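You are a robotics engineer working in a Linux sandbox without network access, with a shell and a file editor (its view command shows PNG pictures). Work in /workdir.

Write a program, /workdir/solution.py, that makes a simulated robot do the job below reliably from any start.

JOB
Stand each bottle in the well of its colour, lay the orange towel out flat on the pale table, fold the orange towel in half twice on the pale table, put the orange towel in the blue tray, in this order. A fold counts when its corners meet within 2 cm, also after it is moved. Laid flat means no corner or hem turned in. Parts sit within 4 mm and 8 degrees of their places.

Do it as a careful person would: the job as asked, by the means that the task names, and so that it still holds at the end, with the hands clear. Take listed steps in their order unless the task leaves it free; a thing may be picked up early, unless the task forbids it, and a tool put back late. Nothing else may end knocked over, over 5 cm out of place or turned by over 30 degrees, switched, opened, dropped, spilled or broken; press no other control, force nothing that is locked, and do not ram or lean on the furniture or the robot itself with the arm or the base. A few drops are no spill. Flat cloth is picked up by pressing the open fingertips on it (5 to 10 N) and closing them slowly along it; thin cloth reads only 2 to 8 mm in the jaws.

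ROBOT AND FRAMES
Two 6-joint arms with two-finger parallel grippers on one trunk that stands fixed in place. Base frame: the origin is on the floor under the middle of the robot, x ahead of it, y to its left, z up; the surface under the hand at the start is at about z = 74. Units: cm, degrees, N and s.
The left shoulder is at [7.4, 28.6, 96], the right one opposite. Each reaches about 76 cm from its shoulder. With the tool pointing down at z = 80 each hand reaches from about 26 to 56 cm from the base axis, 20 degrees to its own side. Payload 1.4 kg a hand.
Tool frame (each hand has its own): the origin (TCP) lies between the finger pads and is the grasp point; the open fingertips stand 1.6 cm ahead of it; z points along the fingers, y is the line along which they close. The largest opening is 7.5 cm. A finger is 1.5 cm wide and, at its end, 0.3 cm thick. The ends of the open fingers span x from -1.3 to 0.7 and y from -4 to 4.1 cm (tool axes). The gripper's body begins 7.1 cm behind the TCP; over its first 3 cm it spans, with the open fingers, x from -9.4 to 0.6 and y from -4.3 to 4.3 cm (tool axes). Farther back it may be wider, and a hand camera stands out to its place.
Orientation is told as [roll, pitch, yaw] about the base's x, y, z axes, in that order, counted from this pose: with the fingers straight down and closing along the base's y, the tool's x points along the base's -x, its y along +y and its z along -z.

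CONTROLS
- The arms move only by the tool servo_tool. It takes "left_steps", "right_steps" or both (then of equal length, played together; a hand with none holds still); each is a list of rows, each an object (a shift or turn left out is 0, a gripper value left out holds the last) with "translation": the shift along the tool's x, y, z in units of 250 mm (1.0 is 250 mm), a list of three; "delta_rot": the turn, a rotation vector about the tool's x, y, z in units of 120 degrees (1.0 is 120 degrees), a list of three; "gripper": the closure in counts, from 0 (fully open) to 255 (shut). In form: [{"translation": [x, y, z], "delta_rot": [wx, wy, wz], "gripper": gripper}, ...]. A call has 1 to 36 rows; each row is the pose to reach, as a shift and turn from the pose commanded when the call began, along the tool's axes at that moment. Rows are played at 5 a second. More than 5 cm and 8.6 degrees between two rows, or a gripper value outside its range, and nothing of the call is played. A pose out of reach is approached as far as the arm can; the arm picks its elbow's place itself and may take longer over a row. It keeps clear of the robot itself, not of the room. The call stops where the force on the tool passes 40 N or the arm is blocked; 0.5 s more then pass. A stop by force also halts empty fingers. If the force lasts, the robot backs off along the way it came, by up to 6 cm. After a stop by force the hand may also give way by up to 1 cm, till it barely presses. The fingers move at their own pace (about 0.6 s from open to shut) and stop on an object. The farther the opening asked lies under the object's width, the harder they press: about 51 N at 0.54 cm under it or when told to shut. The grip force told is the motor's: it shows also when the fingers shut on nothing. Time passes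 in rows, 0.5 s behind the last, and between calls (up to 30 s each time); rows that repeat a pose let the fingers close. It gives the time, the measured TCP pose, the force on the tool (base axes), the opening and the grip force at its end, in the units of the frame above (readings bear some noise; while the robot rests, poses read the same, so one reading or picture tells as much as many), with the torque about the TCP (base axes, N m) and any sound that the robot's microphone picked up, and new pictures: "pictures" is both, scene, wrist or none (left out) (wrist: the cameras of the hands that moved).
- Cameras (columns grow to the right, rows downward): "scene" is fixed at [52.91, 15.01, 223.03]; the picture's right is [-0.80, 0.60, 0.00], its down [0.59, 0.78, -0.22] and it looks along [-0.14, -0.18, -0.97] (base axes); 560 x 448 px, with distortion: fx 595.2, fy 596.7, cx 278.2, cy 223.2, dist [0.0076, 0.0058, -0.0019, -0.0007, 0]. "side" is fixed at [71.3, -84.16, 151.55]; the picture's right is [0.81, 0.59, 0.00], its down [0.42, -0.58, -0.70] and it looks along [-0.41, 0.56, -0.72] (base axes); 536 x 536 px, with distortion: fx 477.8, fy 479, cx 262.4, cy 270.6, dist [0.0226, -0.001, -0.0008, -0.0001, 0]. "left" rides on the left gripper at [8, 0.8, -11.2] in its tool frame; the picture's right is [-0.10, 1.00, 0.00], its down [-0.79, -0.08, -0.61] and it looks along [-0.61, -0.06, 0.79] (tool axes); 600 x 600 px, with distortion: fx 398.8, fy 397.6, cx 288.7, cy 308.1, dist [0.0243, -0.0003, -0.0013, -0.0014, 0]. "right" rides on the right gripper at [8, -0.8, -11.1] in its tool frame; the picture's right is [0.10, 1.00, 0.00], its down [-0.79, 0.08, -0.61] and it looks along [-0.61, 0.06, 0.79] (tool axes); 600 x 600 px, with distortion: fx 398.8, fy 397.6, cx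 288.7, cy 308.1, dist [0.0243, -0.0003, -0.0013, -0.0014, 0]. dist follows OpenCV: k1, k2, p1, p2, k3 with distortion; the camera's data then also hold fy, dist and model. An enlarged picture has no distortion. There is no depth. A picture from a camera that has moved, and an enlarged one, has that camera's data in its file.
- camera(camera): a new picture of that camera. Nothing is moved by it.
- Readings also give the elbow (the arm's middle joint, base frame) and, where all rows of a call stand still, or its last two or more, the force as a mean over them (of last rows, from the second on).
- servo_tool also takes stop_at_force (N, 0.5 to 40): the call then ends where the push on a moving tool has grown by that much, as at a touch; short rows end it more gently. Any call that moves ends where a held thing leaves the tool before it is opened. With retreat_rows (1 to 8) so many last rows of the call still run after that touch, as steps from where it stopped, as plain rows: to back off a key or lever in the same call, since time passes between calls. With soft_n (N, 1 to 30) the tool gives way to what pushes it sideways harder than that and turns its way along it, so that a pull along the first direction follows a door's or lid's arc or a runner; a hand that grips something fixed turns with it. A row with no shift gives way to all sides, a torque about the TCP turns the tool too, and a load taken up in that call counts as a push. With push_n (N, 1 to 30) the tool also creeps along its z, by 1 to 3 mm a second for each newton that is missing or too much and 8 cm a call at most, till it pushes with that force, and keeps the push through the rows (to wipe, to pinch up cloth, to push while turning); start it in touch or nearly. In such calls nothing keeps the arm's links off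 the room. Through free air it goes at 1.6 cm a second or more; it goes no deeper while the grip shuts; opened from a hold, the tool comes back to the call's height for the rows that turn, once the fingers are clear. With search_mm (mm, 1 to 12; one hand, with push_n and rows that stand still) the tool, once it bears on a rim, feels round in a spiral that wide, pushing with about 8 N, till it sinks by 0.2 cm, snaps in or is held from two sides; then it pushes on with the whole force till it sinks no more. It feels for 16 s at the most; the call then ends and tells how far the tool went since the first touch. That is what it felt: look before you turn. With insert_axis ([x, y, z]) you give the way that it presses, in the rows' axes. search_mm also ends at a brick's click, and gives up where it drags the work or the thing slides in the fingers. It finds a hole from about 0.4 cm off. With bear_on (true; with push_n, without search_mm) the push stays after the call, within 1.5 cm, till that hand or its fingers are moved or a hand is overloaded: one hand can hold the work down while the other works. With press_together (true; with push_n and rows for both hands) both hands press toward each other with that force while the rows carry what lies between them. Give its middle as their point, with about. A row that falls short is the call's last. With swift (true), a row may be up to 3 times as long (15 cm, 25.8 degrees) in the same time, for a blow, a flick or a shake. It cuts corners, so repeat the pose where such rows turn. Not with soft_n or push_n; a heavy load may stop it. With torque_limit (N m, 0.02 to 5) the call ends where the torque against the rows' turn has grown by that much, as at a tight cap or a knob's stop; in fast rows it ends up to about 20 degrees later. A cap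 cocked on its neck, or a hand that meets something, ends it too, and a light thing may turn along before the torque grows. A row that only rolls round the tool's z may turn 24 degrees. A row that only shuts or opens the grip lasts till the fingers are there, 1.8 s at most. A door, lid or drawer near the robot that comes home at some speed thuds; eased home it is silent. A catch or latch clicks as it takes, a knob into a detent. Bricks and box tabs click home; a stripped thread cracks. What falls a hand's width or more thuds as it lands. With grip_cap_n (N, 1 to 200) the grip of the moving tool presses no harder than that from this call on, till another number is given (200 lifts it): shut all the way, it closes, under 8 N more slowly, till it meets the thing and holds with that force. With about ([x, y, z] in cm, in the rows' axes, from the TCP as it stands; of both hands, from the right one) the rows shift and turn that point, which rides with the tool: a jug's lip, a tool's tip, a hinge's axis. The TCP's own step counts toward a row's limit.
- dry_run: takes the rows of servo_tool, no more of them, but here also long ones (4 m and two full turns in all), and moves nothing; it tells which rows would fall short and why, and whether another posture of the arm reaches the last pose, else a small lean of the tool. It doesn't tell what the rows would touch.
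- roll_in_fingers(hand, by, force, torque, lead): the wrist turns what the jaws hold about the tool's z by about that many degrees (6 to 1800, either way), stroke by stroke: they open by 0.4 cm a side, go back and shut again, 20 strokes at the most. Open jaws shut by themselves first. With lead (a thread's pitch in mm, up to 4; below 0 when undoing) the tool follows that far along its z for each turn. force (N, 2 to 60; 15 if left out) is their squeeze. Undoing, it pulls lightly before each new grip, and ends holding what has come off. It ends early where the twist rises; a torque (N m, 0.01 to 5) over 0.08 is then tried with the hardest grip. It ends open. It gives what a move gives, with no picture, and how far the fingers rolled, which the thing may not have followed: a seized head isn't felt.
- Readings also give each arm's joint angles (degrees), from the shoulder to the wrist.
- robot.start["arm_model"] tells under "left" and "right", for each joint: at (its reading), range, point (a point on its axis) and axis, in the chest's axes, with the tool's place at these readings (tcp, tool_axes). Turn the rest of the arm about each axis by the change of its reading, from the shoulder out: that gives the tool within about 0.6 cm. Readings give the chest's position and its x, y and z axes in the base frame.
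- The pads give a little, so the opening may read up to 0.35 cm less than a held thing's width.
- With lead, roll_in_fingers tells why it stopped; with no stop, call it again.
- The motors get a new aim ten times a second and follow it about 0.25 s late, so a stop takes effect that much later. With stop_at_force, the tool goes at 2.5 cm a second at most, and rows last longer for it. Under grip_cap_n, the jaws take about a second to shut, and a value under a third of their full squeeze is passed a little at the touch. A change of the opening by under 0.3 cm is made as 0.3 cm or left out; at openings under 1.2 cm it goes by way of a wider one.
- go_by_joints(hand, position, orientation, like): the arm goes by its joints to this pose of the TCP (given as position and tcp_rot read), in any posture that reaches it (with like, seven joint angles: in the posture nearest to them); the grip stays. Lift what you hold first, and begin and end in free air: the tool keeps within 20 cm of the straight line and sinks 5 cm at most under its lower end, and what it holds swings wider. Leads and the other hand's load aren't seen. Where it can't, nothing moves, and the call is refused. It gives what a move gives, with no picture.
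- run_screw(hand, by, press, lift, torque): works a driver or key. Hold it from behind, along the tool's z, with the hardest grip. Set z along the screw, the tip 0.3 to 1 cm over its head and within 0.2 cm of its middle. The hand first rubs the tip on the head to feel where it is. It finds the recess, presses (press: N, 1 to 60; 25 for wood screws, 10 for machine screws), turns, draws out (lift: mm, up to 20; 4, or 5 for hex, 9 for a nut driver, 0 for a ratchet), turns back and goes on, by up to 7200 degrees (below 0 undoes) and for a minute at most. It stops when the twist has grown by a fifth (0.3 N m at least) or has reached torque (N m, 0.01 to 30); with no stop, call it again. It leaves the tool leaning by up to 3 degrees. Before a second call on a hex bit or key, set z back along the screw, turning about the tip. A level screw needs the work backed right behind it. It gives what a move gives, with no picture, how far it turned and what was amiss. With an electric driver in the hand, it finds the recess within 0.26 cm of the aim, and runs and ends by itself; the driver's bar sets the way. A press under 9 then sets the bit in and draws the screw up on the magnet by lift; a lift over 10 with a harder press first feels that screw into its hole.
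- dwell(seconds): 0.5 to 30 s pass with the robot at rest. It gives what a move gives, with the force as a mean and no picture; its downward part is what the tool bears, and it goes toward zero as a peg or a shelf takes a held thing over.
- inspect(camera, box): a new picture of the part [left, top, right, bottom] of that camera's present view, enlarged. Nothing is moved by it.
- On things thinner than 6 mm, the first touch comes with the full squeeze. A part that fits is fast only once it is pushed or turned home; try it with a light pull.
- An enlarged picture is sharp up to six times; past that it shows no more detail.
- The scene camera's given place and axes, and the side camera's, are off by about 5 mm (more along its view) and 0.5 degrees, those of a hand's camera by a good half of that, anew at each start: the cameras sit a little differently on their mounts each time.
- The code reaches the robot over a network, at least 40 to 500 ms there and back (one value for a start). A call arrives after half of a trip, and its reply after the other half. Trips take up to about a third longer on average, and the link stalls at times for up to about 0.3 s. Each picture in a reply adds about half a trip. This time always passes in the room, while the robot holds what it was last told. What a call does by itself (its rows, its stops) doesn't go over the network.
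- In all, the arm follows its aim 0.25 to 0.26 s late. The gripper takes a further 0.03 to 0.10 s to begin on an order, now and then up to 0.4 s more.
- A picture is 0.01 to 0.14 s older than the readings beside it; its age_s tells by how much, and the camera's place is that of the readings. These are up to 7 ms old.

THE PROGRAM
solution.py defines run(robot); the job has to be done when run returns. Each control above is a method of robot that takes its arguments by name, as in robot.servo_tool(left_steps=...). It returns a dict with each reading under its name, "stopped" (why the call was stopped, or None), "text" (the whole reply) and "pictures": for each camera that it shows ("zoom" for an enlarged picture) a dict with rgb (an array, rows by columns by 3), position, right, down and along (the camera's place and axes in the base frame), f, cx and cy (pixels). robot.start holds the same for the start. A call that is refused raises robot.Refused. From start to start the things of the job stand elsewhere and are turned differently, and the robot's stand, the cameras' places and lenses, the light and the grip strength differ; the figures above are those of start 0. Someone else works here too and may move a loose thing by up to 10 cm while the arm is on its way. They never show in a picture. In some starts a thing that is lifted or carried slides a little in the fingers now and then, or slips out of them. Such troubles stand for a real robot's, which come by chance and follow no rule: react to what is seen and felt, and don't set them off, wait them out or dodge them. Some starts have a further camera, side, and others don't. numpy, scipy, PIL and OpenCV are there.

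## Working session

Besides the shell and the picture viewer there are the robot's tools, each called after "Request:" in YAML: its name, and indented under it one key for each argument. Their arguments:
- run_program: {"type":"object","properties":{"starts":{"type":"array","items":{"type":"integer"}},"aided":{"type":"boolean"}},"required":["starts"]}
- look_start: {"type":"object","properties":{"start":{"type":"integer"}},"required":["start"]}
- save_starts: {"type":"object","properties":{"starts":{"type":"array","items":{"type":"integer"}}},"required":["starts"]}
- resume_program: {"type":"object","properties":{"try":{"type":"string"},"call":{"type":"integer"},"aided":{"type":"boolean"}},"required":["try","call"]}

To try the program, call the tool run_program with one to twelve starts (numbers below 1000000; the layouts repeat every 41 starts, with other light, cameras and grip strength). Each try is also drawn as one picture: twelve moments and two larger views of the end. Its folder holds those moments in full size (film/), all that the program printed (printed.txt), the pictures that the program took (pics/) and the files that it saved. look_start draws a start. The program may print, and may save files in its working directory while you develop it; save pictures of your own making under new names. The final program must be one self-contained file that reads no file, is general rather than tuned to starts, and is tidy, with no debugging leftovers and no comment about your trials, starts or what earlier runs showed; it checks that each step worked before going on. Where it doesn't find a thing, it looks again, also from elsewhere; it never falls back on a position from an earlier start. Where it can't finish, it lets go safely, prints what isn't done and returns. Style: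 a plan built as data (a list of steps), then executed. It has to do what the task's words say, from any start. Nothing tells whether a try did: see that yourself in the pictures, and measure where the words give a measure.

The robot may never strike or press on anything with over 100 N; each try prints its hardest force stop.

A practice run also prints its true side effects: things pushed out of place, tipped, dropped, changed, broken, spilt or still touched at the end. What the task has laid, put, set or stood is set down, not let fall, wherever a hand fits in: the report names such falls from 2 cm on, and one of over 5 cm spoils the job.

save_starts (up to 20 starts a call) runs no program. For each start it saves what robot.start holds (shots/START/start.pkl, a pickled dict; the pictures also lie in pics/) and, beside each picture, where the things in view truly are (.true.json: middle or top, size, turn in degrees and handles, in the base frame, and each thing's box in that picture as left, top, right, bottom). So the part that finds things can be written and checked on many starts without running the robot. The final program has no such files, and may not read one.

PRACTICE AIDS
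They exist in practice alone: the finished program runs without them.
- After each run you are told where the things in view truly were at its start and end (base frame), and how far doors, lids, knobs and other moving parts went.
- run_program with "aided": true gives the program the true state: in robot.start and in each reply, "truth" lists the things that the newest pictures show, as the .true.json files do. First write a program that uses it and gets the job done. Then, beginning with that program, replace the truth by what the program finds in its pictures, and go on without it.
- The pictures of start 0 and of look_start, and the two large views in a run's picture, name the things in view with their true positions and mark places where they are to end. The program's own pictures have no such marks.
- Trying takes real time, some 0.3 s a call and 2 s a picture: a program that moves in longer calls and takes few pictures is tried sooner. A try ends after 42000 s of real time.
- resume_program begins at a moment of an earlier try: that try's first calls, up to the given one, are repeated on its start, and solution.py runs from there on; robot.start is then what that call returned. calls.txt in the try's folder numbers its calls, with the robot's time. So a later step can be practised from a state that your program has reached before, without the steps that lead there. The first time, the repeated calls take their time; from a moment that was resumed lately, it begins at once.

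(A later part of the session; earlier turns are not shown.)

View /workdir/viz/a.jpg

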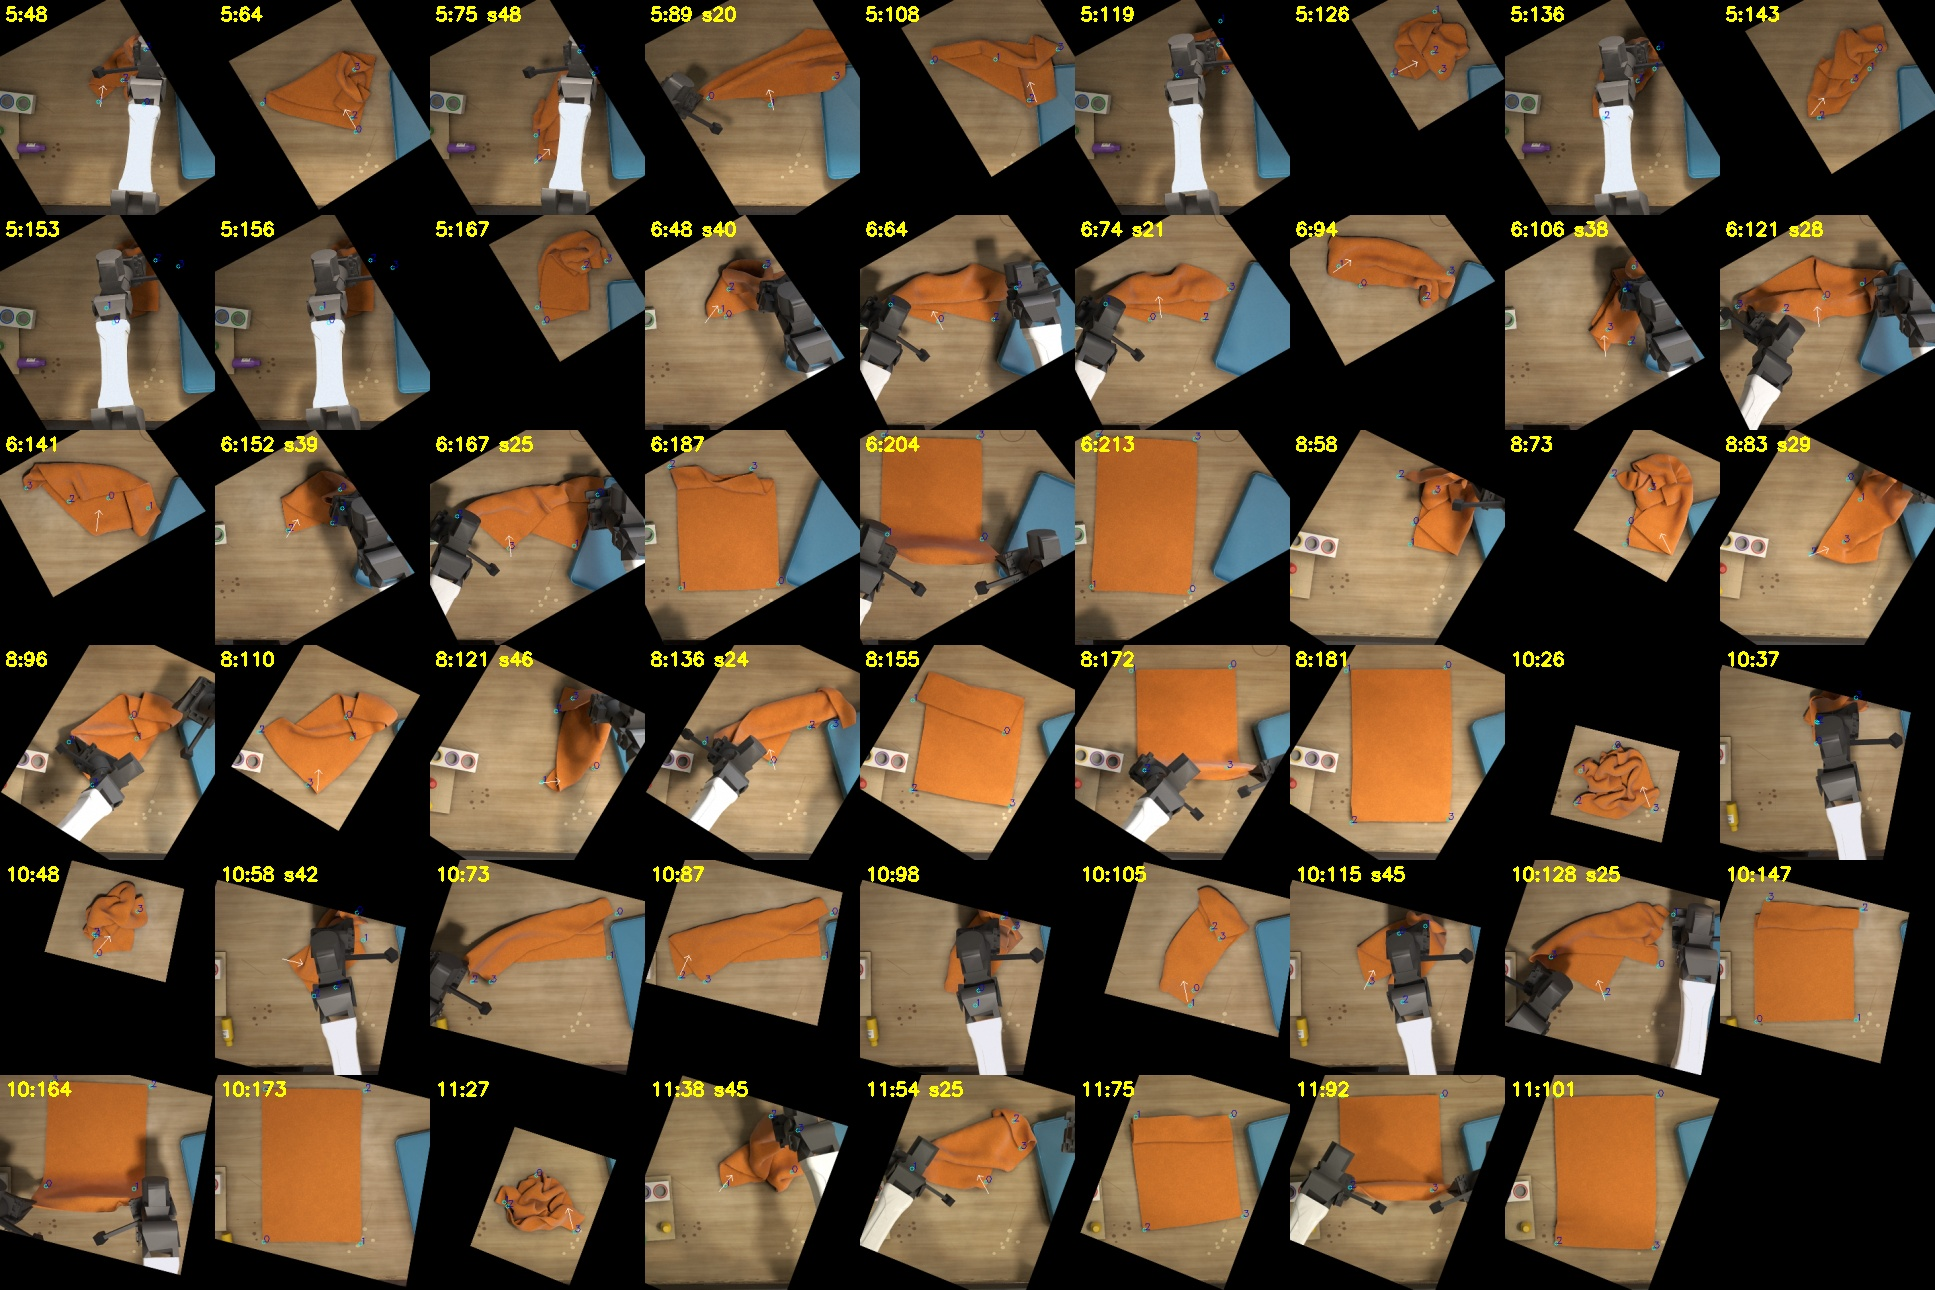

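```bash
cd /workdir
for s in 1 4 6 8 10 11; do echo == $s; sed -n '/STEP fold the towel in half 1/,$p' runs/056_start$s/log.txt | grep -E 'STEP|hem|crease|TOWEL|TROUBLE|push_n.: 6' | sed -E 's/ +/ /g; s/\[ /[/g; s/array//g; s/\{.push.*//; s/ tip.* w / w /' | cut -c1-170; done; python3 dev/g.py 056 | awk '/start/{print;next} $1>140 || /half/' | grep -vE '[0-9]{2}\.[0-9] ' ; python3 dev/x4.py 056 'fold the towel in half|fold the towel in half again|turn the halved towel|put the towel in the tray' 6 320
```

```text
== 1
[98 187s] STEP fold the towel in half 1
[104 200s] mv l w 0.48 
[105 204s] mv r w 0.48 
[110 212s] TROUBLE the left hand holds no cloth
[118 230s] TOWEL area 611.61 at [38.62 -21.9 ] 37.47 sides [8.97 35.27 13.78 38.56] ragged 5.71 flaws [7.9, 11.4, 6.1, 42.3, 0.6, 18.7, 10.7]
== 4
[145 275s] STEP fold the towel in half 1
[151 287s] mv l w 0.37 
[152 290s] mv r w 0.49 
[161 304s] hem [29.76 -13.74 74. ] -0.54 [6.76 -1.24 0. ] {'left': ([2.86, -2.76, 0.53]), 'right': ([3.01, 2.6 , 0.24])}
[164 309s] crease 104 [-1.23 -2.46]
[174 321s] TOWEL area 654.96 at [40.51 -13.91] 0.18 sides [29.75 22.54 29.66 20.83] ragged 1.0 flaws [0.9, 0.0, 0.0, 0.1]
[174 321s] STEP turn the halved towel 1
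[183 341s] TOWEL area 642.24 at [42.26 -12.92] -4.3 sides [20.28 29.84 21.78 29.82] ragged 1.04 flaws [0.1, 1.6, 0.1, 0.2]
[183 341s] STEP fold the towel in half again 1
[189 352s] mv l w 0.59 
[190 356s] mv r w 0.66 
[199 369s] hem [33.68 -12.02 74. ] -2.94 [10.68 0.48 0. ] {'left': ([3.3 , -3.58, 0.8 ]), 'right': ([3.4 , 3.39, 0.45])}
[202 372s] crease 50 [-2.21 -2.13]
[212 383s] TOWEL area 297.9 at [38.97 -12.07] -0.36 sides [22.2 12.96 21.91 12.06] ragged 0.65 flaws [0.1, 0.9, 0.4, 0.8]
== 6
[213 405s] STEP fold the towel in half 1
[219 416s] mv l w 0.36 
[220 420s] mv r w 0.38 
[229 434s] hem [31.19 -6.13 74. ] -2.32 [7.41 -0.11 0. ] {'left': ([3.16, -2.26, 0.51]), 'right': ([2.84, 2.99, 0.42])}
[232 438s] crease 102 [-0.32 -0.41]
[242 449s] TOWEL area 692.21 at [42.76 -6.92] -2.23 sides [30.14 21.56 29.57 21.86] ragged 0.92 flaws [5.8, 0.4, 0.8, 1.3]
[242 449s] STEP turn the halved towel 1
[251 469s] TOWEL area 674.88 at [42.48 -7.45] -7.52 sides [21.79 30.22 21.83 29.11] ragged 0.71 flaws [1.5, 0.3, 0.1, 1.1]
[251 469s] STEP fold the towel in half again 1
[257 480s] mv l w 0.76 
[258 484s] mv r w 0.6 
[266 490s] crease 72 [-0.72 0.07]
[275 503s] TOWEL area 359.4 at [49.88 -8.79] -5.46 sides [22.24 15.6 23.29 14.07] ragged 0.73 flaws [0.9, 0.3, 0.9, 2.1]
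[275 503s] STEP put the towel in the tray 1
[293 537s] TOWEL area 343.67 at [46.34 -42.9 ] -25.58 sides [13.81 21.09 15.62 22.81] ragged 0.73 flaws [1.1, 0.2, 0.5, 0.4]
[293 537s] STEP put the tray back 1
[302 553s] TOWEL area 350.79 at [47.17 -41.25] -25.44 sides [13.96 21.34 15.67 23.24] ragged 0.7 flaws [0.9, 0.2, 0.5, 0.2]
== 8
[181 298s] STEP fold the towel in half 1
[187 310s] mv l w 0.37 
[188 314s] mv r w 0.42 
[197 328s] hem [32.19 -20.3 74. ] 2.94 [9.19 -1.8 0. ] {'left': ([2.93, -3.3 , 0.49]), 'right': ([2.48, 3.14, 0.42])}
[200 332s] crease 102 [-2.36 -2.08]
[210 344s] TOWEL area 653.9 at [42.55 -20.11] 2.8 sides [29.88 21.16 30.17 20.65] ragged 0.94 flaws [1.7, 1.0, 0.0, 0.5]
[210 344s] STEP turn the halved towel 1
[219 364s] TOWEL area 640.48 at [41.85 -18.31] -3.26 sides [20.06 29.86 21.06 29.2 ] ragged 1.23 flaws [3.2, 1.3, 0.2, 1.0]
== 10
[173 327s] STEP fold the towel in half 1
[179 339s] mv l w 0.41 
[180 343s] mv r w 0.41 
[189 358s] hem [31.71 -13.34 74. ] -0.0 [8.71 -1.34 0. ] {'left': ([2.97, -2.76, 0.34]), 'right': ([2.65, 2.77, 0.18])}
[192 363s] crease 103 [-2.4 -2.22]
[202 375s] TOWEL area 629.22 at [41.82 -13.79] 1.32 sides [28.76 20.23 29.6 20.3 ] ragged 1.34 flaws [2.0, 96.2, 72.7, 0.3, 0.4, 4.2]
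[202 375s] STEP turn the halved towel 1
[211 397s] TOWEL area 611.44 at [42.01 -11.97] -5.35 sides [19. 29.46 19.98 29.36] ragged 1.54 flaws [1.0, 33.1, 1.8, 0.3, 0.3]
== 11
[101 180s] STEP fold the towel in half 1
[107 192s] mv l w 0.46 
[108 195s] mv r w 0.41 
[117 210s] hem [33.49 -16.75 74. ] 0.39 [10.49 -2.25 0. ] {'left': ([3.24, -2.36, 0.06]), 'right': ([2.69, 3.01, 0.41])}
[120 214s] crease 105 [-2.54 -2.29]
[130 226s] TOWEL area 650.38 at [43.87 -17.33] -0.85 sides [30.7 19.98 29.62 19.62] ragged 1.43 flaws [3.7, 22.0, 0.8, 0.5, 11.3]
056_start0
056_start1
056_start10
   201 half L ( -0.3   0.3 z 1.3) R ( -0.2   1.5 z 0.5)
   210 half L ( -0.2   0.3 z 1.4) R ( -0.3   1.5 z 0.5)
056_start11
   129 half L ( -0.5   0.9 z 1.3) R (  1.1   1.6 z 0.0)
056_start3
056_start4
   173 half L (  0.9   0.5 z 0.0) R ( -0.1   0.7 z 0.6)
   182 half L (  0.9   0.4 z 0.1) R (  0.0   0.8 z 0.6)
   211 quart ( -0.4   1.2 z 0.0) ( -1.0  -1.3 z 5.1) ( -3.4  -0.3 z 2.2)  pairs 12 1.3 34 2.6 23 2.6 14 3.4 | 13 1.6 24 3.4
056_start5
056_start6
   241 half L (  0.5  -0.7 z 0.0) R (  0.2   1.1 z 1.4)
   250 half L ( -0.1   1.1 z 0.3) R (  0.1   1.2 z 1.4)
   274 quart ( -0.1   1.0 z 0.4) (  0.6   1.6 z 0.7) (  0.1  -0.4 z 2.7)  pairs 12 1.0 34 2.0 23 0.9 14 0.4 | 13 1.7 24 1.4
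   292 quart ( -0.1   0.9 z 0.4) (  0.5   1.3 z 0.9) (  0.5  -1.4 z 2.8)  pairs 12 0.9 34 2.7 23 0.7 14 1.5 | 13 1.4 24 2.4
   301 quart ( -0.1   0.9 z 0.4) (  0.4   1.2 z 0.9) (  0.5  -1.4 z 2.8)  pairs 12 0.9 34 2.6 23 0.6 14 1.5 | 13 1.3 24 2.4
056_start8
   209 half L (  0.2   0.4 z 1.1) R ( -0.1   0.6 z 0.6)
   218 half L (  0.4   0.5 z 1.1) R (  0.7   1.0 z 0.4)
056_start9
```

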